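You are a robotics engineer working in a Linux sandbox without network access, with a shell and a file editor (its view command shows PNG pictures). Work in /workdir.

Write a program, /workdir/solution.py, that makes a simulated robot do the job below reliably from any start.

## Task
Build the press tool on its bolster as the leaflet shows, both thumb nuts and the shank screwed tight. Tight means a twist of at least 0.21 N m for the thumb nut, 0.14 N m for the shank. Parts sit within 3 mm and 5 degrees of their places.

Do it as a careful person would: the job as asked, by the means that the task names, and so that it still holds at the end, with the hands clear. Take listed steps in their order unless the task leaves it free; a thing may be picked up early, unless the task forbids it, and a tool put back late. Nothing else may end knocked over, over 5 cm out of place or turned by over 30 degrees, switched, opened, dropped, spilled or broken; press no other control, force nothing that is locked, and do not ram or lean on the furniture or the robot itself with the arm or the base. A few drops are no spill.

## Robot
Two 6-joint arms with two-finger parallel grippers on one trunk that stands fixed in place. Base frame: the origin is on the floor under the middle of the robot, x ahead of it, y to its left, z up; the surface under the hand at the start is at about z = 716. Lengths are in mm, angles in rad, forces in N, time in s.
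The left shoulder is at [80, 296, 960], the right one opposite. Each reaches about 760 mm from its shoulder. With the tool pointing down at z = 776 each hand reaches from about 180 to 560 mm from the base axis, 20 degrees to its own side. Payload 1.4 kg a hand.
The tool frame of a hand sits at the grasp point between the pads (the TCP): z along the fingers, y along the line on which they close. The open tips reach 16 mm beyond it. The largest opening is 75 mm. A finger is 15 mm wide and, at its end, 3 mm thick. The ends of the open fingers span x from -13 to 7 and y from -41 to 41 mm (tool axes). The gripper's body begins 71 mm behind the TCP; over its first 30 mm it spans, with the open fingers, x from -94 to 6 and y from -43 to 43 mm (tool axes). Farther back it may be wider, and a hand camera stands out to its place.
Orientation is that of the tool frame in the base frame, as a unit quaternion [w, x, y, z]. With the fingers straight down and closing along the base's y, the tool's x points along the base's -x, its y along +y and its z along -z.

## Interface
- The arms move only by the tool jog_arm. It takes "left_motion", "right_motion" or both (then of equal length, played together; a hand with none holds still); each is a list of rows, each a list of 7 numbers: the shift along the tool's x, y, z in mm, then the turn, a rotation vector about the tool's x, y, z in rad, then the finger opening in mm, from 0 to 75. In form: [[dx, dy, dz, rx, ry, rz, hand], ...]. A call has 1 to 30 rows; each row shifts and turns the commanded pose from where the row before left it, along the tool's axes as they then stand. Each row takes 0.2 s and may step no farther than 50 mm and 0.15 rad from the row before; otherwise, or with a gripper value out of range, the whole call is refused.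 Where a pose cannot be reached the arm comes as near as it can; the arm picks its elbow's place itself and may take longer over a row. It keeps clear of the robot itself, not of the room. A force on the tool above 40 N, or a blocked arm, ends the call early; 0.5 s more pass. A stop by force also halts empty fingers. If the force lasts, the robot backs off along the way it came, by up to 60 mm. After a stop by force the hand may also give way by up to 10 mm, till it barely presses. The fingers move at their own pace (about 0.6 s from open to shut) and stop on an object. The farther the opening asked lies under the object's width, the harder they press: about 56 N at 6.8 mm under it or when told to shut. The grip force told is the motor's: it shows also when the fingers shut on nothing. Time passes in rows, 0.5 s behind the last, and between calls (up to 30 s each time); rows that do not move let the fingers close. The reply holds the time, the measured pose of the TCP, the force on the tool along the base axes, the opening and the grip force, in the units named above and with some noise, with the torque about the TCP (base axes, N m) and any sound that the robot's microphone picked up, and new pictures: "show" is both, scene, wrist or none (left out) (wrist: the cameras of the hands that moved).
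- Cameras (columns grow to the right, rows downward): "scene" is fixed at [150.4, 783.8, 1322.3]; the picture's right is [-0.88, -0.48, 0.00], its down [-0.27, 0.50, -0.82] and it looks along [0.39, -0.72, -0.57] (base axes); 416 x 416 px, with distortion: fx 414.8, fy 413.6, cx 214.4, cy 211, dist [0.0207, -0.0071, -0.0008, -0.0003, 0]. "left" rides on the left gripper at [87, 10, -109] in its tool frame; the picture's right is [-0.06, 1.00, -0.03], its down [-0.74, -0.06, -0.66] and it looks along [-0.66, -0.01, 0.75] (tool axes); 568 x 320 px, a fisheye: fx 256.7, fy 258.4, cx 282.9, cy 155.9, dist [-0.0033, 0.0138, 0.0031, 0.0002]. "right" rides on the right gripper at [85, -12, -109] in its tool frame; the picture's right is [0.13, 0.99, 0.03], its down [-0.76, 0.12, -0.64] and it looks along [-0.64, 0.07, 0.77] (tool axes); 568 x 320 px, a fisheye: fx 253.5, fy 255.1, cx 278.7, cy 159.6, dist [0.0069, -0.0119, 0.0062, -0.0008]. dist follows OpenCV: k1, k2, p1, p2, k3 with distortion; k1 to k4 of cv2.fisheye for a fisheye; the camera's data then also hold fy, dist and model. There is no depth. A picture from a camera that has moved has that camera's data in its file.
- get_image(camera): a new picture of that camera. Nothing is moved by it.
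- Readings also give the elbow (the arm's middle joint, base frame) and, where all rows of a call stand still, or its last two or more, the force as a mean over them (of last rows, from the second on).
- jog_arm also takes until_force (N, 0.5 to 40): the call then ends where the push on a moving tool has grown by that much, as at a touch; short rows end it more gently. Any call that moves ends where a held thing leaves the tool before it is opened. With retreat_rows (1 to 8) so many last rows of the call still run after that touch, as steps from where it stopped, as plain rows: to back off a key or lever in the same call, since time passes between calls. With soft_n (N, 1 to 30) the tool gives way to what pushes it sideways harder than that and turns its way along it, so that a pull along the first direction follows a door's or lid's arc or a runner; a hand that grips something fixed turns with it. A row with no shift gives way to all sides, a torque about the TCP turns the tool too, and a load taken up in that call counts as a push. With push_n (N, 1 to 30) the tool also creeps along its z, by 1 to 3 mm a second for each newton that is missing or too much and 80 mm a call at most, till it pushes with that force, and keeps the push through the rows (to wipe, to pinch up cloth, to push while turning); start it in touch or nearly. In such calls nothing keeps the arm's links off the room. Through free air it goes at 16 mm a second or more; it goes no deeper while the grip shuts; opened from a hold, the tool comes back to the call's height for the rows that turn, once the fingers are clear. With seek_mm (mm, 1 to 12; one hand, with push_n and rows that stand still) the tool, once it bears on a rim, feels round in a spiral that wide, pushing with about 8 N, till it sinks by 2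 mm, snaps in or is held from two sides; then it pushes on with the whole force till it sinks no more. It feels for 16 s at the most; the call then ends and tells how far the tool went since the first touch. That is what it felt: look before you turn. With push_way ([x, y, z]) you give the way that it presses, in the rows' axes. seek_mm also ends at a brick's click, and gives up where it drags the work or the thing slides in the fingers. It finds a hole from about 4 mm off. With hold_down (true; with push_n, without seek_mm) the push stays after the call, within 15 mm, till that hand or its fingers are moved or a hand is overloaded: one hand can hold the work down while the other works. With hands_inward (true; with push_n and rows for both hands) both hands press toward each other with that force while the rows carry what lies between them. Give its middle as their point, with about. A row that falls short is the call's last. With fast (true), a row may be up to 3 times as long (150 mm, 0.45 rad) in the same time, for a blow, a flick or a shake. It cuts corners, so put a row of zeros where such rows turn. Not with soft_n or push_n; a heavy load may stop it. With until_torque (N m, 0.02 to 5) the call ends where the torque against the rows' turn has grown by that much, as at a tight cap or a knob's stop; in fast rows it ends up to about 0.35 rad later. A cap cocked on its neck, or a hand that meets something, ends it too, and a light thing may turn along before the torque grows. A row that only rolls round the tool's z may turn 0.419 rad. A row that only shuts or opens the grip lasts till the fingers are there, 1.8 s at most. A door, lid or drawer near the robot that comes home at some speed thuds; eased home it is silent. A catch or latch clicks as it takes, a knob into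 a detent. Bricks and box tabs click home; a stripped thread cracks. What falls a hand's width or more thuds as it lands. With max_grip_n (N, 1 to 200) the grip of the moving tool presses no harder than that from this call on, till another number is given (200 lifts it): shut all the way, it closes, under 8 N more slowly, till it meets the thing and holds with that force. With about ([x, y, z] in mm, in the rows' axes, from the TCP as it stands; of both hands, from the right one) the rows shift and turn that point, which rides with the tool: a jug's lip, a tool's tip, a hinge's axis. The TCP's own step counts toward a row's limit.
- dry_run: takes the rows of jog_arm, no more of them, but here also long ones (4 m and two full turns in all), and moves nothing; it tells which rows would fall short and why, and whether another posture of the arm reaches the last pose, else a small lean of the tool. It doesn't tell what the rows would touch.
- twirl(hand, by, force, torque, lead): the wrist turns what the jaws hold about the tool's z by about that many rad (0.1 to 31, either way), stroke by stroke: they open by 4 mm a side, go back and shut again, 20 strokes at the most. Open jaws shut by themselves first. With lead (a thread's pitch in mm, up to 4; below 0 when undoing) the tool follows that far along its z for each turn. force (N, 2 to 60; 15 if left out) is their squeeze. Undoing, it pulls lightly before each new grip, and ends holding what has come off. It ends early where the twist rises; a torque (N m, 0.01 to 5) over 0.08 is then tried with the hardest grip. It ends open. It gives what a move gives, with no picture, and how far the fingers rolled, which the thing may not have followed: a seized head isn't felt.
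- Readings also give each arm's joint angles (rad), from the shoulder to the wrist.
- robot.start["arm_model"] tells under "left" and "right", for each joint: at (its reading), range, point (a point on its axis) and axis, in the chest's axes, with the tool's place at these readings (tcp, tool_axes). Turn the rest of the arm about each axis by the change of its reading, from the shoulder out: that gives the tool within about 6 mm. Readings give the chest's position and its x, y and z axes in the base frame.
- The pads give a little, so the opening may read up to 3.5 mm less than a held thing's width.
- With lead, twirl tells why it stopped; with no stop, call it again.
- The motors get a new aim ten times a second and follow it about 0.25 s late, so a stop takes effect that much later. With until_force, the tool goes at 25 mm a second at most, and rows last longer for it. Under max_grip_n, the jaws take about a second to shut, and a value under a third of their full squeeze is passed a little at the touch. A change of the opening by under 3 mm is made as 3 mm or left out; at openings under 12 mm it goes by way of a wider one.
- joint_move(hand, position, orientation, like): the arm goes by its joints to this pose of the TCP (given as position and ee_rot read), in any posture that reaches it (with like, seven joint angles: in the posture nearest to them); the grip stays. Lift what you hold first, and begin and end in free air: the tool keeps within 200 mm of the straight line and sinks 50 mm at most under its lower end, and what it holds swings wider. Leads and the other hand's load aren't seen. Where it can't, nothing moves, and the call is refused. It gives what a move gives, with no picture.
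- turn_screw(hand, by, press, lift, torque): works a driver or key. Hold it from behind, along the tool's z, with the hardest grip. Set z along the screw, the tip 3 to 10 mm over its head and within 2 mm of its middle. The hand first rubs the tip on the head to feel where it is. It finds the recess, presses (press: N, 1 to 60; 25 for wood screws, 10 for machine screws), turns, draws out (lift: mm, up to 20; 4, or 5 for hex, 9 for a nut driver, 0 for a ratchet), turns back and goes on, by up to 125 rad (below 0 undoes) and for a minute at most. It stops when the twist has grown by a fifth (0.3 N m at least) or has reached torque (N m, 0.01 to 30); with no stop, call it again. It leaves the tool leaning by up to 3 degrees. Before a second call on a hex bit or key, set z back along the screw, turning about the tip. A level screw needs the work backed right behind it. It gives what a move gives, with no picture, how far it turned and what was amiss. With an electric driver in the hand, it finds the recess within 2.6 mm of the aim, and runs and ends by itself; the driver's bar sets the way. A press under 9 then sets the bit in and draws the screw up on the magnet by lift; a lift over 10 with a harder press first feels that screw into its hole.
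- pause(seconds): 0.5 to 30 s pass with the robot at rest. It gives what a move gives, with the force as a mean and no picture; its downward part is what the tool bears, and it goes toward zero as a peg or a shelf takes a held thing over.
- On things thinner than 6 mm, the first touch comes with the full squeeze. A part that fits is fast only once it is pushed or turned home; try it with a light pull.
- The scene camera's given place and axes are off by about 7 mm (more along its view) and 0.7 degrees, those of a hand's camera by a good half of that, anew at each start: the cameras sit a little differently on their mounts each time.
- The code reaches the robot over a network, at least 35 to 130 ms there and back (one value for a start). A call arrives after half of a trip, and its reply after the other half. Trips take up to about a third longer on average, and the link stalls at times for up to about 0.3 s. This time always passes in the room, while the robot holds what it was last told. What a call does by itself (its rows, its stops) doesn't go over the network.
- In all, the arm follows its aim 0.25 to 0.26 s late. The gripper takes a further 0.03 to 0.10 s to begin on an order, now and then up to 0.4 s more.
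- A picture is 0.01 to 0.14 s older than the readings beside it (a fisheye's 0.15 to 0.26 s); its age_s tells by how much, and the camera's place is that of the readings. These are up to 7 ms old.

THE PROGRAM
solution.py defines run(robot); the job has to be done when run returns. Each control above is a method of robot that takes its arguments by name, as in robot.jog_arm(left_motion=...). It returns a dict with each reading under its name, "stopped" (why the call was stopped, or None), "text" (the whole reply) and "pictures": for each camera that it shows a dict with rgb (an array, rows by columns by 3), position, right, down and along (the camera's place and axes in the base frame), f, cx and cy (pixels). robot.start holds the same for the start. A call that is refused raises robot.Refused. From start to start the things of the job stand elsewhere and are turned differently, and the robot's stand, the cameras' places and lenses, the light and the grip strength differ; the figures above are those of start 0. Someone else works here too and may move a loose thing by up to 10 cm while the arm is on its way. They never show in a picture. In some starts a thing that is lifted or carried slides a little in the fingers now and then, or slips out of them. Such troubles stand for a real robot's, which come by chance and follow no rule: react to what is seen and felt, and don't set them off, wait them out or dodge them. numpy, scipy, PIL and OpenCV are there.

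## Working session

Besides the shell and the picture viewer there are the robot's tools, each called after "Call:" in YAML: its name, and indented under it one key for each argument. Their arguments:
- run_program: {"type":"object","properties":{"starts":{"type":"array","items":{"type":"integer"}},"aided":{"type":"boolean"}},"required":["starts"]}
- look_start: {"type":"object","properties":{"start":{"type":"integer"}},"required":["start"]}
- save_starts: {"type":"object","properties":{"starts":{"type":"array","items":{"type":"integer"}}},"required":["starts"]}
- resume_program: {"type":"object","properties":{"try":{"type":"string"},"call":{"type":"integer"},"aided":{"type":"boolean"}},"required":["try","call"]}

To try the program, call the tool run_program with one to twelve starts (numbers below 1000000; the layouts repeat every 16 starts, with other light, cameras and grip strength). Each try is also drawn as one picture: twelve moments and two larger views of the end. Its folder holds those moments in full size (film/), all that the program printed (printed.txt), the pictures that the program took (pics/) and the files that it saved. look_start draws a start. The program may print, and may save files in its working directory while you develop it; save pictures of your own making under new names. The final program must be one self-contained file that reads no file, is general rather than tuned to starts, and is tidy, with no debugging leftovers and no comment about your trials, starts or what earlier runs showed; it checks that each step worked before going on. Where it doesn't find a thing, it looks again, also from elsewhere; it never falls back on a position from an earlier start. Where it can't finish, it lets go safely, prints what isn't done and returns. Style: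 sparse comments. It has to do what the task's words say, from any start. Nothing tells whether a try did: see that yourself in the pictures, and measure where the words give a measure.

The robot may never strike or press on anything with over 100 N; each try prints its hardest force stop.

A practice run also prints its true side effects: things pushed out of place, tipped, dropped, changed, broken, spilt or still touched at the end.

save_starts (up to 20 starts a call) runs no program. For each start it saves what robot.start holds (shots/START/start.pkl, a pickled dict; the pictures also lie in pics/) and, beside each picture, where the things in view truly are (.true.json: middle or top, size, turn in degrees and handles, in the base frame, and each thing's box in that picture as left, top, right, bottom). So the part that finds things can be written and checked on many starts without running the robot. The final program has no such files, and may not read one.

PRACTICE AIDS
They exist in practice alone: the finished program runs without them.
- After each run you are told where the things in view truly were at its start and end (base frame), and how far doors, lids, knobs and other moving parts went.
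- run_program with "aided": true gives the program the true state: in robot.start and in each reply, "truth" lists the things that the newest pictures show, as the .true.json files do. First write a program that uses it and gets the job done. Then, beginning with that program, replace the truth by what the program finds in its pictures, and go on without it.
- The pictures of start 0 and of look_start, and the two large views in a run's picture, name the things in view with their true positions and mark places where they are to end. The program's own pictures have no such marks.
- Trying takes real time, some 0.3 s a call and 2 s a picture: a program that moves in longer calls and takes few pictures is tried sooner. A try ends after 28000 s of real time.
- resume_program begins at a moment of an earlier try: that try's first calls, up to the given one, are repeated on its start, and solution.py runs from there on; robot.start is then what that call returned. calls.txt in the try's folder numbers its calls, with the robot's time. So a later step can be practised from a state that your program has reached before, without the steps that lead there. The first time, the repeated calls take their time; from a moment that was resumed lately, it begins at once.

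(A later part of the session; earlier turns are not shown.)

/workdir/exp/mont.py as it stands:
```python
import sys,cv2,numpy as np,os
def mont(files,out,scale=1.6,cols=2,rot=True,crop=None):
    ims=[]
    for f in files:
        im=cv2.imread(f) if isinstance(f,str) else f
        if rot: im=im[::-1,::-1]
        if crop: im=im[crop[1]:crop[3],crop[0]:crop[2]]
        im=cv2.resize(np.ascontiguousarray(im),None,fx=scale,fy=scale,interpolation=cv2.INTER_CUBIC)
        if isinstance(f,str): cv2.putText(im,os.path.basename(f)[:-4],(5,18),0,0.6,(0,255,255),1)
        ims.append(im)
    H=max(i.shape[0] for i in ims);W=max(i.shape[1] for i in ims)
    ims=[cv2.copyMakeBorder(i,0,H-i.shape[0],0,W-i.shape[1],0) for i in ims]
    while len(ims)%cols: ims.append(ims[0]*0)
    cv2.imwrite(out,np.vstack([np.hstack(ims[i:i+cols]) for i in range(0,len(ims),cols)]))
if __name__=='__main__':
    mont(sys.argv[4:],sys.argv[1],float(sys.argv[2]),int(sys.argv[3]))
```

```bash
cd /workdir && cat src/g_arm.py src/h_plan.py
```

```text
# ---------------------------------------------------------------- moving an arm

ROW_SHIFT, ROW_TURN = 40.0, 0.13
APPROACH = np.array([1, 1, 1, -1, 1, 1])  # the way in which each joint comes to rest
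IDLE = APPROACH * [0.6, 0.2, 0, 0.3, 0.5, 0.5]  # share of the friction that keeps the gears on one flank
RUN_UP = 0.013
SCATTER = np.array([1.2, 2.5, 4.5, 2.2, 1.5, 2.0]) * 1e-3

# A joint's lead by: friction, friction under weight, weight, load, and local errors forward and back.
LEAD_MEAN = np.array([[5, 8.5, 7.5, 13, 12.5, 13], [1.7] * 6, [0, -0.6, -0.5, -3, -3, 0], [1] * 6, [0] * 6, [0] * 6]).T
LEAD_SPREAD = np.array([[2.5] * 6, [0.3] * 6, [0.3, 0.3, 0.4, 3, 3, 1], [0.3] * 6, *[[1, 3, 3, 2, 1.5, 1.5]] * 2]).T


def tool_axes(yaw, tilt=0.0, side=0.0):
    """Fingers down with the camera opposite yaw; tilt leans the fingertips toward yaw."""
    return rot(yaw * Z) @ rot(-tilt * Y) @ rot(side * X) @ np.diag([-1.0, 1, -1])


class Arm(ArmModel):
    """Drives an arm by its joints, commanding each ahead of its goal by its friction and load."""

    def __init__(self, robot, side):
        super().__init__(side, robot.start)
        self.robot, self.sign = robot, 1 if side == "left" else -1
        self.command, self.synced = self.zero.copy(), True
        self.way = np.zeros(6)
        self.habit, self.habit_cov = LEAD_MEAN.copy(), LEAD_SPREAD[..., None] ** 2 * np.eye(6)
        self.held, self.grasp, self.load = None, np.eye(4), 0.0
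        self.read(robot.start)
        self.opening = min(self.gap, 75)

    def read(self, reply):
        q = np.array(reply[self.side + "_joint angles"])[JOINTS]
        told = frame(reply[self.side + "_position"] - BENCH_HEIGHT * Z, quat_matrix(reply[self.side + "_ee_rot"]))
        T, J, _ = self.chain(q)
        scale = np.array([10, 10, 10, 1e3, 1e3, 1e3])
        J = J * scale[:, None]
        self.q = q + solve(J.T @ J + 1e6 * np.eye(6), J.T @ (offset(T, told) * scale))
        self.gap = reply[self.side + "_finger_gap"]

    @property
    def pose(self):
        return self.true_pose(self.q, self.command - self.q)

    def rates(self):
        """How the held part, or else the tool, moves with each joint."""
        T, J, _ = self.chain(self.q)
        return np.vstack([J[:3] + cross(J[3:].T, T[:3, :3] @ self.grasp[:3, 3]).T, J[3:]])

    def rows_to(self, command):
        step = offset(self.chain(self.command)[0], self.chain(command)[0])
        for count in itertools.count(2 + int(max(norm(step[:3]) / ROW_SHIFT, norm(step[3:]) / ROW_TURN))):
            poses = [self.chain(q)[0] for q in np.linspace(self.command, command, count)]
            steps = np.array([[*D[:3, 3], *rotvec(D)] for D in (inv(a) @ b for a, b in zip(poses, poses[1:]))])
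            if norm(steps[:, :3]).max() < 49 and norm(steps[:, 3:]).max() < 0.148:
                self.command = command
                return steps.tolist()

    def send(self, commands, rest=0, **options):
        low = np.maximum(self.limits[0] + 0.01, [-9, -9, STRAIGHT_ELBOW + 0.12, -9, -9, -9])
        steps = [step for command in commands for step in self.rows_to(command.clip(low, self.limits[1] - 0.01))]
        rows = [step + [float(self.opening)] for step in steps + [[0.0] * 6] * rest]
        for k in range(0, len(rows), 30):
            reply = self.robot.jog_arm(**{self.side + "_motion": rows[k:k + 30]}, **options)
            self.read(reply)
            if reply["stopped"]:
                self.command, self.synced = self.q.copy(), False
                raise Trouble(f"the {self.side} arm was stopped: {reply['stopped']}")

    def sync(self):
        """Eases the joints by an absolute command, which ends any drift of the rows. Needs free air."""
        command = self.q + self.lead(self.q, IDLE)
        T = self.chain(command)[0]
        half = rotvec(T) / 2
        try:
            self.read(self.robot.joint_move(hand=self.side, position=(T[:3, 3] + BENCH_HEIGHT * Z).tolist(),
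                                            orientation=[np.cos(norm(half)), *np.sin(norm(half)) * unit(half)],
                                            like=np.insert(command, 2, 0).tolist()))
            self.command, self.synced = command, True
        except self.robot.Refused as why:
            note("!! refused", why)
            self.ease()

    def lead_terms(self, q, way):
        weight, load = self.weight(q), 1e3 * self.load * self.chain(q)[1][2] / STIFFNESS
        return 1e-3 * np.array([way, way * abs(weight), weight, load, (1 + way) / 2, (1 - way) / 2]).T

    def lead(self, q, way):
        """How far ahead to command joints that go this way (-1 to 1)."""
        return (self.habit * self.lead_terms(q, way)).sum(1)

    def learn(self, moving, goal):
        """Kalman update of the leads from how far the joints came to rest from their goal."""
        terms = self.lead_terms(goal, APPROACH * moving) * (moving | (abs(goal - self.q) > 2.5 * SCATTER))[:, None]
        spread = np.einsum("jab,jb->ja", self.habit_cov, terms)
        gain = spread / ((spread * terms).sum(1) + SCATTER ** 2)[:, None]
        self.habit += gain * (goal - self.q).clip(-5 * SCATTER, 5 * SCATTER)[:, None]
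        self.habit_cov -= gain[:, :, None] * spread[:, None]
        self.habit_cov[:, 4:, 4:] += 0.03 * LEAD_SPREAD[:, 4:, None] ** 2 * np.eye(2)

    def follow(self, path, rest=0):
        commands = []
        for a, b in zip([self.q, *path], path):
            self.way = np.clip(self.way + (b - a) / 0.002, -1, 1)
            commands.append(b + self.lead(b, self.way))
        if norm(path[-1] - self.q) > 0.3:
            self.habit[:, 4:] = self.habit_cov[:, 4:] = self.habit_cov[:, :, 4:] = 0
            self.habit_cov[:, 4:, 4:] = LEAD_SPREAD[:, 4:, None] ** 2 * np.eye(2)
        self.send(commands, rest)

    def line(self, A, B, step):
        """Joint angles along the straight way from pose A to pose B."""
        move = offset(A, B)
        shares = np.linspace(0, 1, int(max(norm(move[:3]), 150 * norm(move[3:])) / step) + 2)[1:]
        return [self.solve(nudged(A, t * move[:3], t * move[3:])) for t in shares]

    def ease(self):
        self.send([self.q + self.lead(self.q, IDLE)])

    def trim(self, need):
        """Turns some joints by small angles, each with a run-up so that it slides to its goal."""
        moving, goal = need != 0, self.q + need
        back = APPROACH * np.minimum(APPROACH * need - RUN_UP, 0) * moving
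        start = self.q + back
        commands = [start + self.lead(start, np.where(back, -APPROACH, IDLE))] * 2 * int(back.any())
        lead = self.lead(goal, np.where(moving, APPROACH, IDLE))
        commands += [0.3 * start + 0.7 * goal + lead] + [goal + lead] * 3
        self.way = np.where(moving, APPROACH, self.way)
        self.send(commands + [goal + self.lead(goal, IDLE)])
        self.learn(moving, goal)
        note("    trim", (need * 1e3).round(), "left", ((goal - self.q) * 1e3).round())

    def reach(self, T, within, above=0.0, tries=6, turn=0.015):
        """Brings the tool to T, judged at the held part's foot; with above, to where a dip ends at T."""
        for attempt in range(tries + 1):
            rates, weigh = self.rates(), np.diag(1 / np.array([*within, 0.018, 0.018, turn]))
            miss = offset(self.pose @ self.grasp, T @ self.grasp) + above * rates[:, 1] / rates[2, 1]
            if above:
                weigh[:2, 2] = -weigh[:2, :2] @ rates[:2, 1] / rates[2, 1]
            miss, rates = weigh @ miss, weigh @ rates
            note("    reach", attempt, miss[:3] * within, miss[3:], norm(miss))
            if norm(miss) < 1.25 or attempt == tries:
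                return norm(miss)
            choices = []
            for joints in np.array(list(itertools.product((0, 1), repeat=6)))[1:]:
                need = solve((rates * joints).T @ (rates * joints) + 50 * np.eye(6), (rates * joints).T @ miss)
                choices.append((norm(miss - rates @ need) ** 2 + ((rates * joints * SCATTER) ** 2).sum(), need * joints))
            self.trim(min(choices, key=lambda choice: choice[0])[1].clip(-0.12, 0.12))

    def dip(self, depth, force):
        """Lowers the tool by the shoulder alone, whose path friction cannot bend, and then presses."""
        rates, held = self.rates(), self.command.copy()
        shoulder = np.eye(6)[1]
        held[1] = (self.q + self.lead(self.q, APPROACH))[1]
        commands = [held - shoulder * d / rates[2, 1] for d in np.linspace(2, depth + 2, 2 + int(depth / 4))]
        self.send(commands + [commands[-1] - share * force * rates[2] / STIFFNESS for share in (0, 0.6, 1)])

    def grip(self, opening, force=200):
        self.opening = min(opening, 75)
        self.send([], 1 if force == 200 else 4, max_grip_n=force)

    def picture(self):
        return self.robot.get_image(camera=self.side)["pictures"][self.side]

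    def shoot(self):
        return Shot(self.picture(), self, self.q, self.command - self.q, self.gap)


# ---------------------------------------------------------------- planning

PAD = np.array([-1.5, 0, TIP - 7])
TRUNK = Solid(corners((-200, 125), (-380, 380), (-100, 400)))
PARKING = np.array([200, 500, 230])
PITCHES = np.radians(np.arange(-174, 181, 6))
GRASP_AXES = np.array([[tool_axes(turn, pitch) for turn in np.arange(24) * np.pi / 12] for pitch in PITCHES])
FLIP = rot(np.pi * Y)


def clearance(bench, arm, T, gap, part=None, pose=None):
    """How far the hand at T stays from the parts, the leaflet, the trunk and the other hand.

    The fingers may go down to the bench and onto the given part, which is taken to be at pose.
    """
    near = [p.skin for p in bench.parts if p is not part and norm(p.centre - T[:3, 3]) < 330]
    points = carry(inv(T), np.vstack(near + [-1e3 * Z]))
    own = points[:0] if part is None else carry(inv(T) @ pose, part.shape.skin)
    room = np.inf
    for k, solid in enumerate(arm.hand(gap) + arm.camera):
        spare = 0 if k in (0, 3) else 3
        close = points if k in (0, 1, 3, 4) else np.vstack([points, own])
        close = close[norm(close - solid.centre) < solid.radius + 30]
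        outer = carry(T, solid.points)
        room = min(room, solid.distance(close).min(initial=30) - spare, outer[:, 2].min() - spare if spare else 30,
                   bench.leaflet.distance(outer).min() - 3, TRUNK.distance(outer).min(),
                   norm(outer[:, :2] - PARKING[:2] * [1, -arm.sign]).min() - 150)
    return room


def raised(arm, q, height):
    """Joint angles with the tool lifted to a height, and drawn in if it has to be."""
    T = arm.true_pose(q)
    inward = unit((arm.base - T[:3, 3]) * [1, 1, 0])
    for back in range(0, 150, 5):
        up = q + arm.postures(nudged(T, max(0, height - T[2, 3]) * Z + back * inward)) - arm.postures(T)
        if up[2] > min(q[2], 0.6) - 0.01:
            break
    return up.clip(arm.limits[0] + 0.04, arm.limits[1] - 0.04)


def route(bench, arm, goal):
    """The lowest free way to the goal's joint angles: up, across and down."""
    levels = arm.pose[2, 3], arm.true_pose(goal)[2, 3]
    best = -np.inf, None
    for level in max(levels) + np.array([0, 20, 40, 60, 85, 110, 150, 190]):
        ends, room = (raised(arm, arm.q, level), raised(arm, goal, level)), np.inf
        for q in np.linspace(*ends, int(abs((ends[1] - ends[0]) * [30, 20, 20, 12, 12, 8]).max()) + 2):
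            T = arm.true_pose(q)
            room = min(room, carry(T, TIP * Z)[2],
                       clearance(bench, arm, T, max(arm.gap, arm.opening), arm.held, T @ arm.grasp))
            if arm.held:
                held = arm.held.at(T @ arm.grasp)
                room = min(room, held.skin[:, 2].min(), bench.leaflet.distance(held.skin).min(),
                           *(held.gap_to(p) for p in bench.parts if p is not arm.held))
            if room < best[0]:
                break
        else:
            best = room, level
        if room > 16:
            break
    note("  route", best[1] - max(levels), best[0])
    if best[0] < 3:
        raise Trouble("there is no free way")
    up, down = ([raised(arm, q, z) for z in np.linspace(low, best[1], int((best[1] - low) / 25 + 1.9))]
                for q, low in zip((arm.q, goal), levels))
    return up[1:] + up[1:][-1:] + down[1:][-1:] + down[::-1]


class Seat:
    """A pose for a part, on the bench or on a body of other parts.

    mouths are the heights above it at which the part has to find an opening;
    from the height slack it slides home by itself; force is the most that it is pushed with.
    """

    def __init__(self, pose, body=(), mouths=(), slack=0.0, force=4.0, cost=0.0):
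        self.pose, self.body, self.mouths, self.slack, self.force, self.cost = pose, body, mouths, slack, force, cost

    @property
    def T(self):
        return self.body[0].T @ self.pose if self.body else self.pose


def grasps(shape, T):
    """Tool poses for a part at T, by the hand's pitch against the part and its turn about the part's axis."""
    bottom, top = shape.rounds[0, 3:] if shape.round else shape.blocks[0, 2:]
    axes = GRASP_AXES if shape.round and abs(T[2, 2]) > 0.8 else GRASP_AXES[:, ::12]
    tips = np.einsum("ptij,kj->ptki", axes, np.array(FINGER[0][:4]) - PAD)
    end = np.where(np.cos(PITCHES) > -0.01, 1, -1)[:, None]
    depth = np.minimum(min(0.42 * (top - bottom), 30), top - bottom - 1.5 + (end[..., None] * tips[..., 2]).min(-1))
    spots = carry(T, (np.where(end > 0, top, bottom) - end * depth)[..., None] * Z)
    spots[..., 2] = np.maximum(spots[..., 2], 1.3 - (tips @ T[2, :3]).min(-1))
    poses = np.tile(np.eye(4), (*axes.shape[:2], 1, 1))
    poses[..., :3, :3] = T[:3, :3] @ axes
    poses[..., :3, 3] = spots - poses[..., :3, :3] @ PAD
    return poses


class Station:
    """What it costs each arm to hold a part at a seat, for each pitch of the hand against the part."""

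    def __init__(self, bench, arms, part, seat):
        self.bench, self.arms, self.part, self.seat = bench, arms, part, seat
        self.poses = grasps(part.shape, seat.T)
        tilt = np.arccos(-self.poses[..., 2, 2].clip(-1, 1))
        costs = []
        for arm in arms:
            q = arm.postures(self.poses)
            lifted = arm.postures(frame(max(28, 14 + max(seat.mouths, default=0)) * Z) @ self.poses)
            leeway = np.minimum(arm.leeway(q), arm.leeway(lifted))
            eyes = (self.poses @ arm.mount)[..., :3, 3]
            mouth = carry(seat.T, (max(seat.mouths, default=0) + 2) * Z)
            blind = np.any([solid.hides(mouth, eyes) for p in seat.body for solid in p.solids], 0)
            cost = (0.5 * tilt + (1 + 2 * bool(seat.mouths)) * tilt ** 2 + 1.5 * blind + 3 * (0.3 - leeway).clip(0) + 1.5 * (1.25 - q[..., 2]).clip(0)
                    + 0.05 * abs(q[..., 5]) + 0.5 * (-self.poses[..., 2, 0]).clip(None, 0) ** 2)
            low = (self.poses[..., 2, :3] @ np.vstack([s.points for s in arm.housing + arm.camera]).T).min(-1)
            costs.append(np.where((leeway > 0.06) & (low + self.poses[..., 2, 3] > 4), cost + seat.cost, np.inf))
        self.by_turn = np.array(costs)
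        self.costs = self.by_turn.min(-1)
        self.checked = {}

    def check(self, k, pitch):
        """Settles the cost for one arm and pitch, with the room that the hand has."""
        best, choice = np.inf, None
        for turn in np.argsort(self.by_turn[k, pitch]):
            for spare, lift in itertools.product((16, 9), {0, self.seat.slack}):
                cost = self.by_turn[k, pitch, turn] + 0.3 * (spare < 16) + 0.6 * (lift > 0)
                if cost < best:
                    up, opening = frame(lift * Z), self.part.shape.width + spare
                    room = clearance(self.bench, self.arms[k], up @ self.poses[pitch, turn], opening, self.part,
                                     up @ self.seat.T)
                    cost += 0.12 * max(0, 8 - room) if room > 1 else np.inf
                    if cost < best:
                        best, choice = cost, (inv(self.seat.T) @ self.poses[pitch, turn], opening, lift)
        self.costs[k, pitch], self.checked[k, pitch] = best, choice


Stop = namedtuple("Stop", "arm seat tool opening lift")


def cheapest_way(stations, sources, limit):
    """The first two stops on the best way from one of the first stations to the last, or None."""
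    while True:
        costs = np.array([station.costs.ravel() for station in stations])
        legs = costs[:, None] + costs + 2.0
        total, before, _ = dijkstra(legs.min(-1), indices=range(sources), min_only=True, return_predecessors=True)
        if total[-1] > limit:
            return None
        way = [len(stations) - 1]
        while way[0] >= sources:
            way.insert(0, before[way[0]])
        uses = [(stations[n], divmod(legs[a, b].argmin(), len(PITCHES))) for a, b in zip(way, way[1:]) for n in (a, b)]
        if all(use in station.checked for station, use in uses):
            note("  way", total[-1], [(s.seat.T[:3, 3].round(), u[0], round(np.degrees(PITCHES[u[1]])), round(s.costs[u], 2)) for s, u in uses])
            return [Stop(station.arms[use[0]], station.seat, *station.checked[use]) for station, use in uses[:2]]
        for station, use in uses:
            if use not in station.checked:
                station.check(*use)


def relays(bench, part):
    """Seats where a part can wait for another grip: free patches of bench, and its hole in the rack."""
    taken = (bench.margin < 45) | (bench.leaflet.distance(CELLS) < 40) | (CELLS[..., 0] < 190)
    for solid in (solid for other in bench.parts if other is not part for solid in other.solids):
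        hull = cv2.convexHull(((solid.points - CELLS[0, 0]) / CELL)[:, [1, 0]].round().astype(np.int32))
        taken = cv2.fillConvexPoly(taken.astype(np.uint8), hull, 1) > 0
    free = (ndimage.distance_transform_edt(~taken) * CELL).clip(0, 45)
    shape, seats = part.shape, []
    for rest in shape.rests[:1 + (shape.round and part.T[2, 2] < 0.8)]:
        on_end = shape.round and rest[2, 2] > 0.8
        wobbly = on_end and shape.height > 3 * shape.rounds[:, 2].min()
        for yaw in np.arange(0, 0.1 if on_end else np.pi * (1 + shape.round), np.pi / 6):
            T = frame(R=rot(yaw * Z)) @ rest
            footprint = np.zeros((71, 71), np.uint8)
            footprint[tuple((carry(T, shape.skin)[:, :2] / CELL + 35).round().astype(int).T)] = 1
            room = cv2.erode(free.astype(np.float32), footprint)
            for y in (-260, -110, 0, 110, 260):
                cell = np.unravel_index(np.argmax(room - 0.15 * norm(CELLS - [330, y, 0]) - 99 * (room < 14)), room.shape)
                if room[cell] >= 14:
                    seats.append(Seat(frame(CELLS[cell]) @ T, cost=0.5 * wobbly + 0.01 * (45 - room[cell])))
    for rack in bench.named("rack") * shape.round:
        for x, y, diameter, floor, top in rack.shape.bores:
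            *_, width, _, length = shape.rounds[-1]
            depth = min(length, top - floor)
            seat = Seat(frame([x, y, top - depth]), [rack], [depth])
            if 1 < diameter - width < 3 and all(norm((p.centre - seat.T[:3, 3])[:2]) > 15 for p in bench.parts):
                seats.append(seat)
    return seats


def plan(bench, arms, part, goal):
    """Where to take the part, and where to put it next, on its way to the goal."""
    station = partial(Station, bench, arms, part)
    poses = [part.T]
    if len(part.solids) == 1 and part.T[2, 2] < 0.8:
        poses.append(part.T @ frame(part.shape.height * Z, FLIP))
    sources = [station(Seat(T)) for T in poses]
    for k, arm in enumerate(arms):
        if arm.held is part:
            use = k, abs(wrap(PITCHES - np.arctan2(-arm.grasp[0, 2], -arm.grasp[2, 2]))).argmin()
            sources = sources[:1]
            sources[0].costs[:] = np.inf
            sources[0].costs[use], sources[0].checked[use] = 0.0, (None, 0, 0)
    last = station(goal)
    stops = (cheapest_way(sources + [last], len(sources), 6.0)
             or cheapest_way(sources + [station(seat) for seat in relays(bench, part)] + [last], len(sources), 40.0))
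    if not stops:
        raise Trouble(f"no hand can bring the {part.name} to its place")
    return stops
```

```bash
cd /workdir && cat src/i_hand.py src/k_job.py src/z_dev.py exp/res.py
```

```text
# ---------------------------------------------------------------- handling a part

SLIDES = np.arange(-8, 8.1, 0.5)
AIMS = corners(*[np.arange(-4, 4.1, 0.2)] * 2, [0]).reshape(41, 41, 3)
WIGGLE = np.array([12, 20, 16, 22, 22, 18]) * 1e-3
STEEL = 77e-6  # N / mm^3


class Lost(Trouble):
    """A part is not where it was thought to be."""

    def __init__(self, part):
        super().__init__(f"the {part.name} is not where it was")
        self.part = part


class Hold:
    """A part in an arm's fingers. It may slide and pitch between the pads, so it is watched."""

    def __init__(self, bench, arm, part, shot):
        self.bench, self.arm, self.part = bench, arm, part
        G = inv(shot.tool) @ part.T
        self.anchor = frame(G[:3, 3] * [1, 0, 1], tool_axes(0, np.arctan2(-G[0, 2], -G[2, 2])).T)
        self.lever = norm((carry(self.anchor, part.shape.skin) - PAD)[:, ::2]).max()
        self.pitches = np.arange(-int(0.5 * self.lever), int(0.5 * self.lever) + 1) * 0.5 / self.lever
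        self.belief = 0.0
        arm.held, arm.load = part, STEEL * part.shape.volume
        self.track(shot)

    def track(self, shot):
        part, others = self.part, [p for p in self.bench.parts if p is not self.part]
        part.put(shot.tool @ self.anchor)
        points, tangents = part.rims(shot, others)
        pad = frame(carry(shot.tool, PAD), rot((heading(shot.tool[:3, 1]) - np.pi / 2) * Z))
        plain = shot.without_edges([p.outline(shot, others) for p in others if p.gap_to(part) < 40])
        turns = [nudged(np.eye(4), turn=pitch * shot.tool[:3, 1], about=pad[:3, 3]) for pitch in self.pitches]
        self.belief = 0.5 * self.belief + np.array(
            [plain.agreement(carry(T, points), tangents @ T[:3, :3].T, np.outer(SLIDES, pad[:3, 0])) for T in turns])
        odds = self.belief - np.log1p((SLIDES / 1.0) ** 2) - 1.5 * np.log1p((self.pitches[:, None] / 0.02) ** 2)
        i, j = np.unravel_index(odds.argmax(), odds.shape)
        part.put(frame(SLIDES[j] * pad[:3, 0]) @ turns[i] @ part.T)
        if part.shape.round:
            fit = fit_pose([part], [shot], others, [0.15, 0.2, 0, 0.004, 0.002, 0], pad, (1.5, 1.2))
        else:
            fit = fit_pose([part], [shot], others, [1, 0.4, 1, 0.006, 0.015, 0.008], pad)
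        self.arm.grasp = inv(shot.tool) @ part.T
        note("  track", SLIDES[j], round(self.pitches[i] * 1e3), fit[0][:6] * [1, 1, 1, 1e3, 1e3, 1e3], fit[2])

    def check(self):
        if self.arm.gap < self.part.shape.width - 3.5:
            raise Lost(self.part)

    def foot(self, seat):
        """Where the part is against its seat."""
        return (self.arm.pose @ self.arm.grasp)[:3, 3] - seat.T[:3, 3]

    def tool(self, seat, shift):
        return nudged(seat.T @ self.spin, shift) @ inv(self.arm.grasp)

    def sight(self, seat, afresh=False):
        self.check()
        shot = look(self.bench, self.arm, 1.0 if afresh else 1.5)
        share = self.bench.align(shot, seat.body, WOBBLE) if seat.body else 1
        if share < 0.45:
            share = self.bench.settle(self.bench.group(seat.body[0]), [shot], 16)
        self.track(shot)
        dump("sight", (shot, self.bench.parts, self.part, seat))
        if share < 0.4:
            raise Lost(seat.body[0])

    def put(self, stop):
        arm, seat = self.arm, stop.seat
        foot, top = self.foot(seat), max(seat.mouths, default=0)
        engaged = norm(foot[:2]) < 3.5 and foot[2] < top - 1.5
        wanted = inv(seat.T) @ arm.pose if engaged else stop.tool
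        across = (wanted @ arm.grasp)[:3, 1]
        self.spin = frame(R=rot((heading(across) - np.pi / 2 if self.part.shape.round else np.pi * (across[1] < 0)) * Z))
        if not engaged:
            withdraw(arm, 30)
            travel(self.bench, arm, self.tool(seat, (top + 14) * Z))
            self.sight(seat, afresh=True)
        if seat.mouths:
            self.insert(seat, stop.lift)
            self.part.put(nudged(seat.T, max(0, self.foot(seat)[2]) * (stop.lift == 0) * Z))
        else:
            arm.reach(self.tool(seat, 4 * Z), (3, 3, 2.5))
            self.lower(seat, 0, seat.force)
            self.part.put(nudged(seat.T, self.foot(seat) * [1, 1, 0]))
        release(arm, min(stop.opening, self.part.shape.width + 12))

    def insert(self, seat, goal):
        """Brings the part down to a height over its seat, backing off and starting afresh where it jams."""
        for back in (3, 3, 3, max(seat.mouths) + 8) * 3:
            for mouth in seat.mouths:
                if self.foot(seat)[2] > mouth - 1.5:
                    self.enter(seat, mouth)
            height = self.lower(seat, goal, seat.force)
            self.check()
            if height < goal + 2.4:
                return
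            withdraw(self.arm, back if back < 8 else back - height)
            self.sight(seat)
        raise Trouble(f"the {self.part.name} jams")

    def enter(self, seat, mouth):
        """Pecks at the likeliest spot that is left until the part drops into the opening."""
        sight = (self.arm.pose @ (self.arm.mount - self.arm.grasp))[:3, 3]
        spread = [0.8 + 0.6 * min(norm(sight[:2]) / sight[2], 2), 0.9, 1]
        odds = (1 + norm(AIMS @ rot(heading(sight) * Z) / spread) ** 2) ** -2
        for attempt in range(30):
            aim = AIMS.reshape(-1, 3)[blur(odds, 2.5).argmax()]
            self.arm.reach(self.tool(seat, aim + mouth * Z), (2, 2, 2), above=6, tries=4)
            self.sight(seat)
            self.arm.reach(self.tool(seat, aim + mouth * Z), (0.5, 0.5, 3.5), above=5.5, tries=4,
                           turn=0.03 if self.part.shape.round else 0.004)
            self.arm.dip(self.foot(seat)[2] - mouth, 4)
            foot = self.foot(seat) - mouth * Z
            note("PECK", self.part.name, attempt, aim[:2], foot)
            if foot[2] < -5:
                return
            if (foot[2] < -1.8 or norm(foot[:2]) < 0.8 and attempt % 3 == 0) and self.lower(seat, mouth - 6, min(seat.force, 16)) < mouth - 4.5:
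                return
            self.touched(foot[2] + 0.2)
            odds *= 1 - 0.75 * np.exp(-(norm(AIMS - foot * [1, 1, 0]) / 0.9) ** 2)
        raise Trouble(f"the {self.part.name} does not go in")

    def touched(self, height):
        """Corrects the part's depth in the fingers after it bore on something at this seeming height."""
        shift = frame(-0.6 * height * self.arm.pose[2, :3])
        self.anchor, self.arm.grasp = shift @ self.anchor, shift @ self.arm.grasp
        self.belief *= abs(height) < 0.7

    def lower(self, seat, goal, most):
        """Guides the part down to a height over its seat, pressing and wiggling where it sticks."""
        arm, force = self.arm, 0.0
        height = self.foot(seat)[2]
        while height > goal:
            path = arm.line(self.tool(seat, height * Z), self.tool(seat, max(goal - 2, height - (8 if force else 20)) * Z), 2.5)
            way = np.tanh((path[-1] - arm.solve(self.tool(seat, height * Z))) / 0.003)
            path += path[-1:] * (5 if force else 1)
            push = -force * arm.rates()[2] / STIFFNESS
            push /= max(1, abs(push).max() / 0.3)
            shake = [WIGGLE * np.sin(k * np.array([1.6, 1.9, 1.4, 1.5, 1.3, 1.7])) * (force > 0) for k in range(len(path))]
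            arm.send([q + arm.lead(q, way) + push + s for q, s in zip(path, shake[::-1])])
            before, height = height, self.foot(seat)[2]
            note("  lower", force, self.foot(seat), offset(seat.T @ self.spin, arm.pose @ arm.grasp)[3:] * 1e3, felt(arm)[0])
            if before - height < (1.5 if force else 4):
                if force >= most or force and height < goal + 1.2:
                    break
                force = min(force + 6, most)
        return height


def look(bench, arm, slack=1.0):
    """A registered picture; it is taken again if the arm seems to have crept."""
    for _ in range(2):
        shot = arm.shoot()
        if arm.held:
            arm.held.put(shot.tool @ arm.grasp)
        if norm(bench.register(shot, slack).wobble / WOBBLE) < 8:
            break
        note("!! again", shot.wobble / WOBBLE)
        arm.send([], 3)
    if arm.held:
        arm.held.put(shot.tool @ arm.grasp)
    return shot


def travel(bench, arm, T):
    if not arm.synced:
        arm.sync()
    arm.bias[:] = 0
    arm.follow(route(bench, arm, arm.solve(T)))
    arm.sync()


def withdraw(arm, height):
    arm.follow([raised(arm, arm.q, arm.pose[2, 3] + z) for z in np.linspace(0, height, int(height / 7) + 2)[1:]], 1)


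def release(arm, opening):
    part, arm.load = arm.held, 0.0
    arm.ease()
    arm.grip(opening)
    arm.held, arm.grasp = None, np.eye(4)
    withdraw(arm, 14 + max(0, part.skin[:, 2].max() - carry(arm.pose, TIP * Z)[2]))


def confirm(bench, part, shot, radius):
    """Updates a part's place from a close picture, or raises Lost."""
    before = part.T
    share = bench.settle(bench.group(part), [shot], radius)
    evidence = bench.evidence(part, [shot])
    note("  confirm", offset(before, part.T)[[0, 1, 5]] * [1, 1, 1e3], share, evidence)
    dump("confirm", (shot, bench.parts, part))
    if evidence is not None and evidence < 0.08:
        raise Lost(part)


def pick(bench, part, stop):
    arm = stop.arm
    part.put(stop.seat.T)
    hover = (14 + max(0, part.solids[0].points[:, 2].max() - carry(part.T @ stop.tool, TIP * Z)[2])) * Z
    arm.opening = stop.opening
    travel(bench, arm, nudged(part.T @ stop.tool, hover))
    confirm(bench, part, look(bench, arm), 4)
    T = part.T @ stop.tool
    arm.reach(nudged(T, hover - 4 * Z), (2.5, 2.5, 5), tries=3, turn=0.03)
    arm.follow(arm.line(nudged(T, hover - 4 * Z), nudged(T, 5 * Z), 6))
    arm.reach(T, (1.4, 1.4, 1.0), turn=0.03)
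    arm.grip(0)
    note("GRIP", part.name, arm.gap - part.shape.width, offset(T, arm.pose)[:3])
    if not -2.5 < arm.gap - part.shape.width < 1.2:
        arm.grip(max(arm.gap + 8, stop.opening))
        withdraw(arm, hover[2])
        raise Lost(part)
    shot = look(bench, arm)
    hold = Hold(bench, arm, part, shot)
    dump("grip", (shot, bench.parts, part))
    return hold


# ---------------------------------------------------------------- the job

# Tool poses of the left hand for the survey: x, y, z, yaw, tilt, side lean. The right hand mirrors them.
SURVEY = [(250, 420, 165, 0.3, -0.5, 0), (260, 230, 165, -0.2, -0.5, 0.15), (270, 40, 155, -0.1, -0.45, -0.1),
          (390, 0, 155, -1.4, -0.05, 0.1), (470, 70, 155, 0.4, 0, -0.1), (400, 170, 180, -0.4, -0.2, 0),
          (390, 330, 155, 0.9, -0.2, 0.2), (270, 560, 160, 1.0, -0.3, 0), (380, 480, 165, 0, -0.2, -0.1),
          (480, 520, 160, 0.7, 0.2, 0), (510, 400, 155, -0.7, -0.05, 0), (520, 220, 155, 0.1, 0.1, 0.1),
          (470, 50, 160, -0.5, 0.15, 0), (380, 120, 160, 0.8, 0, 0)]

# The leaflet's steps: places along the bolster, level of the seat, levels of the openings, free slide, push.
Step = namedtuple("Step", "name places level mouths slack force")
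STEPS = [Step("dowel", (-DOWEL_X, DOWEL_X), 4, [22], 0, 18),
         Step("die plate", (0,), 22, [62], 0, 18),
         Step("spacer", (-DOWEL_X, DOWEL_X), 36, [62], 12, 12),
         Step("stripper plate", (0,), 46, [62], 0, 18),
         Step("pillar", (-PILLAR_X, PILLAR_X), 4, [22], 0, 18),
         Step("spring", (-PILLAR_X, PILLAR_X), 22, [104], 20, 6),
         Step("bush", (-PILLAR_X, PILLAR_X), 66, [104], 15, 18),
         Step("punch plate", (0,), 70, [104, 90], 0, 18),
         Step("thin punch", (-PUNCH_X, PUNCH_X), 46, [84], 15, 12),
         Step("thick punch", (0,), 46, [84], 15, 12),
         Step("head plate", (0,), 94, [118], 0, 18)]


class Builder:
    def __init__(self, robot):
        self.arms = [Arm(robot, side) for side in ("left", "right")]
        self.bench, self.active = None, None

    def parked(self, arm):
        return frame(PARKING * [1, arm.sign, 1], tool_axes(0.9 * arm.sign))

    def use(self, arm):
        """Parks the other arm, so that only one is over the bench at a time."""
        if self.active not in (arm, None):
            travel(self.bench, self.active, self.parked(self.active))
        self.active = arm

    def survey_poses(self, arm):
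        poses = [frame([x, arm.sign * y, z], tool_axes(arm.sign * yaw, tilt, arm.sign * side))
                 for x, y, z, yaw, tilt, side in SURVEY]
        return [T for T in poses if arm.leeway(arm.postures(T)) > 0.03]

    def survey(self):
        """Calibrates both arms and finds the parts."""
        self.arms[1].follow([self.arms[1].solve(self.parked(self.arms[1]))])
        shots = []
        for arm in self.arms:
            taken, fingers = [], []
            for n, T in enumerate(self.survey_poses(arm)):
                arm.opening = 0
                arm.follow([arm.solve(T)], 2)
                taken.append((arm.picture(), arm, arm.q, arm.command - arm.q, 0))
                if n in (1, 5):
                    fingers.append((taken[-1][0], 0))
                    for gap in (75, 35):
                        arm.grip(gap)
                        fingers.append((arm.picture(), arm.gap))
            arm.follow([arm.solve(self.parked(arm))])
            arm.fit_mount(fingers)
            shots += [Shot(*state) for state in taken]
        self.bench = Bench(shots)
        self.bench.find(shots)
        self.bench.built = self.bench.named("bolster")
        note("SURVEY", self.bench.size, self.bench.missing())
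        dump("survey", (self, shots))

    def height_left(self, arm, part, seat):
        """Looks how far a part that was let go still stands above its seat."""
        bench, shot = self.bench, look(self.bench, arm)
        bench.settle(seat.body, [shot], 2)
        expected = (part.T - seat.T)[2, 3]
        part.put(nudged(seat.T, expected * Z))
        plain = shot.without_edges([p.outline(shot, bench.parts) for p in seat.body])
        heights = np.arange(-2, max(seat.mouths) + 1.5, 0.5)
        merits = -2.5 * np.log1p(((heights - expected) / 1.5) ** 2)
        for k, height in enumerate(heights):
            part.put(nudged(seat.T, height * Z))
            merits[k] += plain.agreement(*part.rims(shot, bench.parts), np.zeros((1, 3)))[0]
            merits[k] += 15 * part.tint(shot, bench.parts) * (part.colour not in ("grey", "gold"))
        height = heights[merits.argmax()]
        part.put(nudged(seat.T, height * Z))
        note("SEEN", part.name, expected, height, max(merits), max(merits[abs(heights - height) > 2.5]), best_shift([part], [plain], bench.parts, 0.5, 0.5)[0])
        dump("seen", (shot, bench.parts, part, seat))
        return height

    def install(self, step, x):
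        bench, size = self.bench, self.bench.size
        goal = Seat(frame(np.array([x, 0, step.level]) * size), list(bench.built),
                    [(mouth - step.level) * size for mouth in step.mouths], step.slack, step.force)
        for _ in range(6):
            part = min((p for p in bench.named(step.name) if p not in bench.built), key=lambda p: norm(p.T[:3, 3] - goal.T[:3, 3]))
            note("PLAN", step.name, x, part.centre)
            start, _ = plan(bench, self.arms, part, goal)
            self.use(start.arm)
            hold = pick(bench, part, start)
            _, stop = plan(bench, self.arms, part, goal)
            hold.put(stop)
            if stop.seat is goal and self.height_left(start.arm, part, goal) < 2.6:
                part.put(goal.T)
                bench.built.append(part)
                return
        raise Trouble(f"the {step.name} is not in its place")

    def build(self):
        if self.bench is None:
            self.survey()
        for step, x in [(step, x) for step in STEPS for x in step.places][len(self.bench.built) - 1:]:
            dump("state_" + step.name, self)
            self.install(step, x)
        dump("state_end", self)
        self.use(None)


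def run(robot):
    Builder(robot).build()
# ---------------------------------------------------------------- development only
import pickle, sys, types, io, base64, zlib, time, traceback
np.set_printoptions(precision=1, suppress=True, linewidth=200)
DEV = types.SimpleNamespace(calls=0, time=0.0, log=None, replies=[], pics=0)


def note(*a):
    if DEV.log is None:
        DEV.log = open('log.txt', 'w')
    print(f'[{DEV.calls} {DEV.time:.0f}]', *(f'{x:.2f}' if isinstance(x, (float, np.floating)) else x for x in a), file=DEV.log, flush=True)


class Spy:
    def __init__(self, robot):
        self._r, self.start, self.Refused = robot, robot.start, robot.Refused

    def __getattr__(self, name):
        def call(**k):
            DEV.calls += 1
            o = getattr(self._r, name)(**k)
            DEV.time = o.get('time', DEV.time)
            DEV.last = o if 'left_position' in o else DEV.last
            DEV.replies.append((DEV.calls, name, k, {a: b for a, b in o.items() if a != 'pictures'}))
            odd = [l for l in o['text'].splitlines() if not l.startswith(('time:', 'left_', 'right_', 'chest', 'left joints allow', 'right joints allow'))]
            if name != 'get_image' and (odd or o.get('stopped')):
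                note('!!', name, o.get('stopped'), odd)
            return o
        return call


class Dumper(pickle.Pickler):
    def persistent_id(self, obj):
        if isinstance(obj, Spy):
            return 'robot'
        if isinstance(obj, type) and globals().get(obj.__name__) is obj and obj.__module__ == Solid.__module__:
            return obj.__name__

    def reducer_override(self, obj):
        if isinstance(obj, View):
            d = {k: v for k, v in obj.__dict__.items() if k not in ('open_pixels', 'colours', 'grain', 'rgb')}
            white = obj.arm.white if hasattr(obj, 'arm') else 1
            d['_png'] = cv2.imencode('.png', (obj.rgb * white).round().clip(0, 255).astype(np.uint8))[1].tobytes(), white
            return object.__new__, (type(obj),), d
        return NotImplemented


def _view_state(self, d):
    png, white = d.pop('_png', (None, None))
    self.__dict__.update(d)
    if png is not None:
        self.rgb = (cv2.imdecode(np.frombuffer(png, np.uint8), 1) / white).astype(np.float32)


View.__setstate__ = _view_state


def dump(name, obj):
    with open(f'{DEV.calls:04d}_{name.replace(" ", "_")}.pkl', 'wb') as f:
        Dumper(f, 4).dump(obj)


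def undump(data, robot=None):
    u = pickle.Unpickler(io.BytesIO(data))
    u.persistent_load = lambda k: robot if k == 'robot' else globals()[k]
    return u.load()


def felt(arm):
    return np.array(DEV.last[arm.side + '_ft_force']), np.array(DEV.last[arm.side + '_torque']) * 1e3


final_run = globals().get('run')


def run(robot):
    robot, t = Spy(robot), time.time()
    DEV.last = robot.start
    try:
        (globals().get('experiment') or final_run)(robot)
    except Exception:
        note(traceback.format_exc())
        print("EXC", traceback.format_exc().splitlines()[-1])
    finally:
        note('END wall', time.time() - t)
        pickle.dump(DEV.replies, open('replies.pkl', 'wb'))
def experiment(robot):
    job=undump(STATE,robot)
    for arm in job.arms: arm.read(robot.start)
    job.build()
```

```bash
cd /workdir && cat exp/off.py exp/ed.py exp/v1.py sm lg; ls runs/020_start9 | head -150 | tr '\n' ' '; ls pics | tail -30 | tr '\n' ' '
```

```text
# offline helpers: load sources, build calibrated surveys
import pickle,glob,sys,time,json,os
sys.path.insert(0,'/workdir/exp')
from mont import mont
for f in sorted(glob.glob('/workdir/src/[a-z]_*.py')): exec(compile(open(f).read(),f,'exec'))
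np.set_printoptions(precision=2,suppress=True,linewidth=200)
def readq(arm,o):
    q=np.array(o[arm.side+'_joint angles'])[JOINTS];T,J,_=arm.chain(q)
    w=np.array([10,10,10,1e3,1e3,1e3]);m=offset(T,frame(o[arm.side+'_position']-BENCH_HEIGHT*Z,quat_matrix(o[arm.side+'_ee_rot'])))*w;J=J*w[:,None]
    return q+np.linalg.solve(J.T@J+1e6*np.eye(6),J.T@m)
def load_survey(s,fresh=False):
    fn=f'/workdir/exp/cache/s{s}.pkl'
    if os.path.exists(fn) and not fresh: return pickle.load(open(fn,'rb'))
    log=pickle.load(open(f'/workdir/runs/006_start{s}/log.pkl','rb'));st=log[0][2];shots=[];arms=[]
    for h in('left','right'):
        arm=ArmModel(h,st);V=[];arms.append(arm)
        for n,k,o in log:
            if 'left_position' in o: last=o
            if n=='get_image' and k['camera']==h: V.append((o['pictures'][h],last))
        assert arm.fit_mount([(V[i][0],V[i][1][h+'_finger_gap']) for i in(2,3,7,8,9)])
        for p,o in V:
            if o[h+'_finger_gap']<5:
                q=readq(arm,o);shots.append(Shot(p,arm,q,o['qc'][h]-q,0))
    marks=calibrate(shots)
    os.makedirs('/workdir/exp/cache',exist_ok=True)
    r=(arms,shots,marks,st['truth']);pickle.dump(r,open(fn,'wb'));return r
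def u8(a,g=1.): return (255*(np.clip(a,0,255)/255)**g).astype(np.uint8)[...,::-1].copy()
def note(*a): pass
def mosaic(shots,b,step=1.6,z=8):
    xs=np.arange(110,860,step);ys=np.arange(-680,680,step);g=corners(xs,ys,[z]).reshape(len(xs),len(ys),3);t=0;n=1e-9
    for v in shots:
        px=v.pixels(g);r=v.eye-g;w=v.sample(px,v.open_pixels).clip(0,1).round()*(r[...,2]/norm(r))**8*(200/norm(r))**2
        t=t+w[...,None]*v.sample(px);n=n+w[...,None]
    im=u8(t/n,0.8)
    P=lambda p:((p[:,[1,0]]-[ys[0],xs[0]])/step).round().astype(np.int32)
    for p in b.parts:
        cv2.polylines(im,[cv2.convexHull(P(p.skin+4*unit(p.skin-p.centre)))],True,(255,0,255),1)
    cv2.polylines(im,[cv2.convexHull(P(b.leaflet.points))],True,(0,255,255),1)
    for c in cv2.findContours((b.margin>0).astype(np.uint8),cv2.RETR_LIST,cv2.CHAIN_APPROX_NONE)[0]:
        cv2.polylines(im,[P(CELLS[c[:,0,1],c[:,0,0]])],True,(255,255,0),1)
    return im
def overlay(v,parts,k=3,centre=None,r=60,cols=None,size=None):
    im=cv2.resize(u8(v.rgb,0.8),None,fx=k,fy=k,interpolation=cv2.INTER_CUBIC)
    for i,p in enumerate(parts):
        for u in (v.pixels(p.outline(v,parts)[0])+.5)*k-.5:
            if np.isfinite(u).all(): cv2.circle(im,(int(round(u[0])),int(round(u[1]))),0 if k<4 else 1,(0,255,255) if cols is None else cols[i],-1)
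    if centre is not None:
        c=(v.pixels(centre)+.5)*k;im=cv2.getRectSubPix(im,(int(2*r*k),int(2*r*k)),(round(c[0])+.5,round(c[1])+.5))
    return im
def crops(shots,p,n=4,mm=45,size=260,parts=()):
    p=np.array(p,float);out=[]
    for v in nearest_views(shots,p,n):
        r=mm*256/norm(v.eye-p);out.append(cv2.resize(overlay(v,list(parts),size/2/r,p,r),(size,size)))
    return out
def renew(parts,size):
    shapes={n:Shape(k,size) for n,k in KINDS.items()}
    for p in parts:
        p.shape=shapes[p.name];p.put(p.T)
def fit_dims(name,size,cases,reaches=(3,2,1.5,1.5,1.5),pose_sd=(2,2,1,.006,.006,.03),fixed=()):
    """cases: list of (views, part, others): each has its own 6-dof pose; dims shared; + edge bias px"""
    kind=KINDS[name];slots=[]
    for fi,field in enumerate(('blocks','rounds','bores')):
        arr=np.array(getattr(kind,field),float)
        for i,r in enumerate(arr):
            for j in range(len(r)):
                if r[j]==0 or (fi>0 and j<2) or (fi==2 and j==3 and r[j]>0 and name in('bolster','rack')): continue
                lev=j>=len(r)-2
                key=('z',r[j]) if lev else (field,j,r[j])
                if key not in [k for k,_ in slots]: slots.append((key,[]))
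                dict(slots)[key].append((field,i,j))
    nd=len(slots)
    def mk(d):
        a={f:np.array(getattr(kind,f),float) for f in('blocks','rounds','bores')}
        for (k,ws),v in zip(slots,d):
            for f,i,j in ws:a[f][i,j]+=v
        return kind._replace(**a)
    d=np.zeros(nd+1)+1e-3;xs=np.zeros((len(cases),6));T0=[p.T for _,p,_ in cases]
    sd=np.r_[[1e-3 if k in fixed or k[-1] in fixed else 1. for k,_ in slots],0.5,np.tile(pose_sd,len(cases))]
    for reach in reaches:
        JJ=[];M=[];W=[];cache={}
        for c,(views,part,others) in enumerate(cases):
            sz=size[c] if np.ndim(size) else size
            if sz not in cache: cache[sz]=[Shape(mk(d[:nd]+e),sz) for e in np.vstack([np.zeros(nd),1e-5*np.eye(nd)])]
            S=cache[sz];T=nudged(T0[c],xs[c,:3],xs[c,3:])
            for v in views:
                o=[]
                for s in S: part.shape=s;part.put(T);o.append(part.outline(v,others))
                part.shape=S[0];part.put(T)
                P,t=o[0]
                if not len(P) or any(len(a)!=len(P) for a,_ in o): continue
                px,nm=v.normals(P,t);m,w=v.edges(px,nm,reach)
                e=px+m[:,None]*nm;a=norm(v.sample((e+1.5*nm)[None]))[0];b=norm(v.sample((e-1.5*nm)[None]))[0];sg=(a-b)/(a+b)
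                J=np.zeros((len(P),len(sd)))
                for k in range(nd): J[:,k]=((v.pixels(o[k+1][0])-px)*nm).sum(1)/1e-5
                J[:,nd]=sg
                for k in range(6):
                    u=np.eye(6)[k]*1e-5;J[:,nd+1+6*c+k]=((v.pixels(carry(nudged(T,u[:3],u[3:])@inv(T),P))-px)*nm).sum(1)/1e-5
                JJ.append(J);M.append(m-sg*d[nd]);W.append(w)
        J=np.vstack(JJ);m=np.concatenate(M);w=np.concatenate(W);x=np.r_[d,xs.ravel()];st=0*x
        for width in np.linspace(reach,.3*reach,5):
            ww=8*w/(1+((m-J@st)/width)**2)**2;H=(J.T*ww)@J+np.diag(sd**-2.);st=np.linalg.solve(H,(J.T*ww)@m-x/sd**2)
        d+=st[:nd+1];xs+=st[nd+1:].reshape(-1,6)
    e=np.sqrt(np.diag(np.linalg.inv(H)))
    print(name,len(cases),' '.join(f'{k[0][:2]}{k[-1]:g}>{k[-1]+v:.2f}({s:.2f})' for (k,_),v,s in zip(slots,d,e) if s>2e-3),'bias %.2f'%d[nd],'rms %.2f'%np.sqrt((ww*(m-J@st)**2).sum()/ww.sum()))
    return xs
import glob
def sub(key,*pairs):
    f=glob.glob(f'/workdir/src/{key}_*.py')[0];s=open(f).read()
    for a,b in zip(pairs[::2],pairs[1::2]):
        if '…' in a:
            p,q=a.split('…');assert s.count(p)==1,(s.count(p),p);i=s.index(p);j=s.index(q,i+len(p)) if q else len(s)
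            s=s[:i]+b+s[j:]
        else:
            assert s.count(a)==1,(s.count(a),a);s=s.replace(a,b)
    open(f,'w').write(s)
# usage: v1.py radius zoom files... : raw + overlay of sight/grip/seen dumps
exec(open('/workdir/exp/off.py').read())
r,k=int(sys.argv[1]),int(sys.argv[2]);ims=[]
for f in sys.argv[3:]:
    d=undump(open(f,'rb').read());shot,parts,part=d[:3]
    body=list(d[3].body) if len(d)>3 else []
    ps=[part]+[p for p in body if p is not part]
    for q in ([],ps):
        ims.append(overlay(shot,q,k,part.T[:3,3]+5*Z,r,cols=[(0,255,255)]+[(255,0,255)]*30)[::-1,::-1])
cv2.imwrite('/workdir/pics/v1.png',np.vstack([np.hstack(ims[0::2]),np.hstack(ims[1::2])]))
#!/bin/bash
# summary of a run: sm 011 3 5 ...
r=$1; shift
for s in "$@"; do echo -n "== $s"; ./lg ${r}_start$s/ | grep -E "PECK|SEEN|GRIP|!!|TROUBLE|TIGHT" | sed -e 's/ plate//; s/thin punch/thin/; s/thick punch/thick/; s/thumb nut/nut/; s/^\[\([0-9]*\) [0-9]*\]/\1/' | awk -v from=${FROM:-0} '$1>=from{ if ($2=="GRIP") printf "\n%s %s g%s z%s",$1,$3,$4,$7; else if ($2=="PECK") printf " P%s %s %s",$7,$8,$9; else if ($2=="SEEN") printf " S %s %s m%s/%s e%s",$4,$5,$6,$7,$8; else printf " %s",$0}'; echo; done
#!/bin/bash
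/workdir/sq < /workdir/runs/$1/log.txt
0075_state_dowel.pkl 0075_survey.pkl 0079_confirm.pkl 0087_grip.pkl 0091_sight.pkl 0094_sight.pkl 0107_seen.pkl 0107_state_dowel.pkl 0110_confirm.pkl 0118_grip.pkl 0122_sight.pkl 0124_sight.pkl 0139_seen.pkl 0139_state_die_plate.pkl 0145_confirm.pkl 0152_grip.pkl 0156_sight.pkl 0159_sight.pkl 0168_seen.pkl 0168_state_spacer.pkl 0171_confirm.pkl 0176_grip.pkl 0180_sight.pkl 0182_sight.pkl 0189_seen.pkl 0189_state_spacer.pkl 0194_confirm.pkl 0201_grip.pkl 0205_sight.pkl 0208_sight.pkl 0215_seen.pkl 0215_state_stripper_plate.pkl 0220_confirm.pkl 0226_grip.pkl 0230_sight.pkl 0235_sight.pkl 0243_seen.pkl 0243_state_pillar.pkl 0248_confirm.pkl 0253_grip.pkl 0257_sight.pkl 0261_sight.pkl 0273_seen.pkl 0273_state_pillar.pkl 0276_confirm.pkl 0281_grip.pkl 0285_sight.pkl 0287_sight.pkl 0296_seen.pkl 0296_state_spring.pkl 0299_confirm.pkl 0307_grip.pkl 0311_sight.pkl 0314_sight.pkl 0325_seen.pkl 0325_state_spring.pkl 0328_confirm.pkl 0333_grip.pkl 0337_sight.pkl 0341_sight.pkl 0353_seen.pkl 0353_state_bush.pkl 0356_confirm.pkl 0362_grip.pkl 0366_sight.pkl 0370_sight.pkl 0380_seen.pkl 0380_state_bush.pkl 0383_confirm.pkl 0389_grip.pkl 0393_sight.pkl 0395_sight.pkl 0403_seen.pkl 0403_state_punch_plate.pkl 0408_confirm.pkl 0415_grip.pkl 0420_sight.pkl 0425_sight.pkl 0430_sight.pkl 0433_sight.pkl 0442_sight.pkl 0455_seen.pkl 0455_state_thin_punch.pkl 0463_confirm.pkl 0469_grip.pkl 0473_sight.pkl 0475_sight.pkl 0483_sight.pkl 0488_sight.pkl 0496_sight.pkl 0505_sight.pkl 0519_seen.pkl 0524_confirm.pkl calls.txt film film.png log.txt pics printed.txt replies.pkl solution.py a.png g0.png g1.png g2.png g3.png t14.png v1.png 
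```

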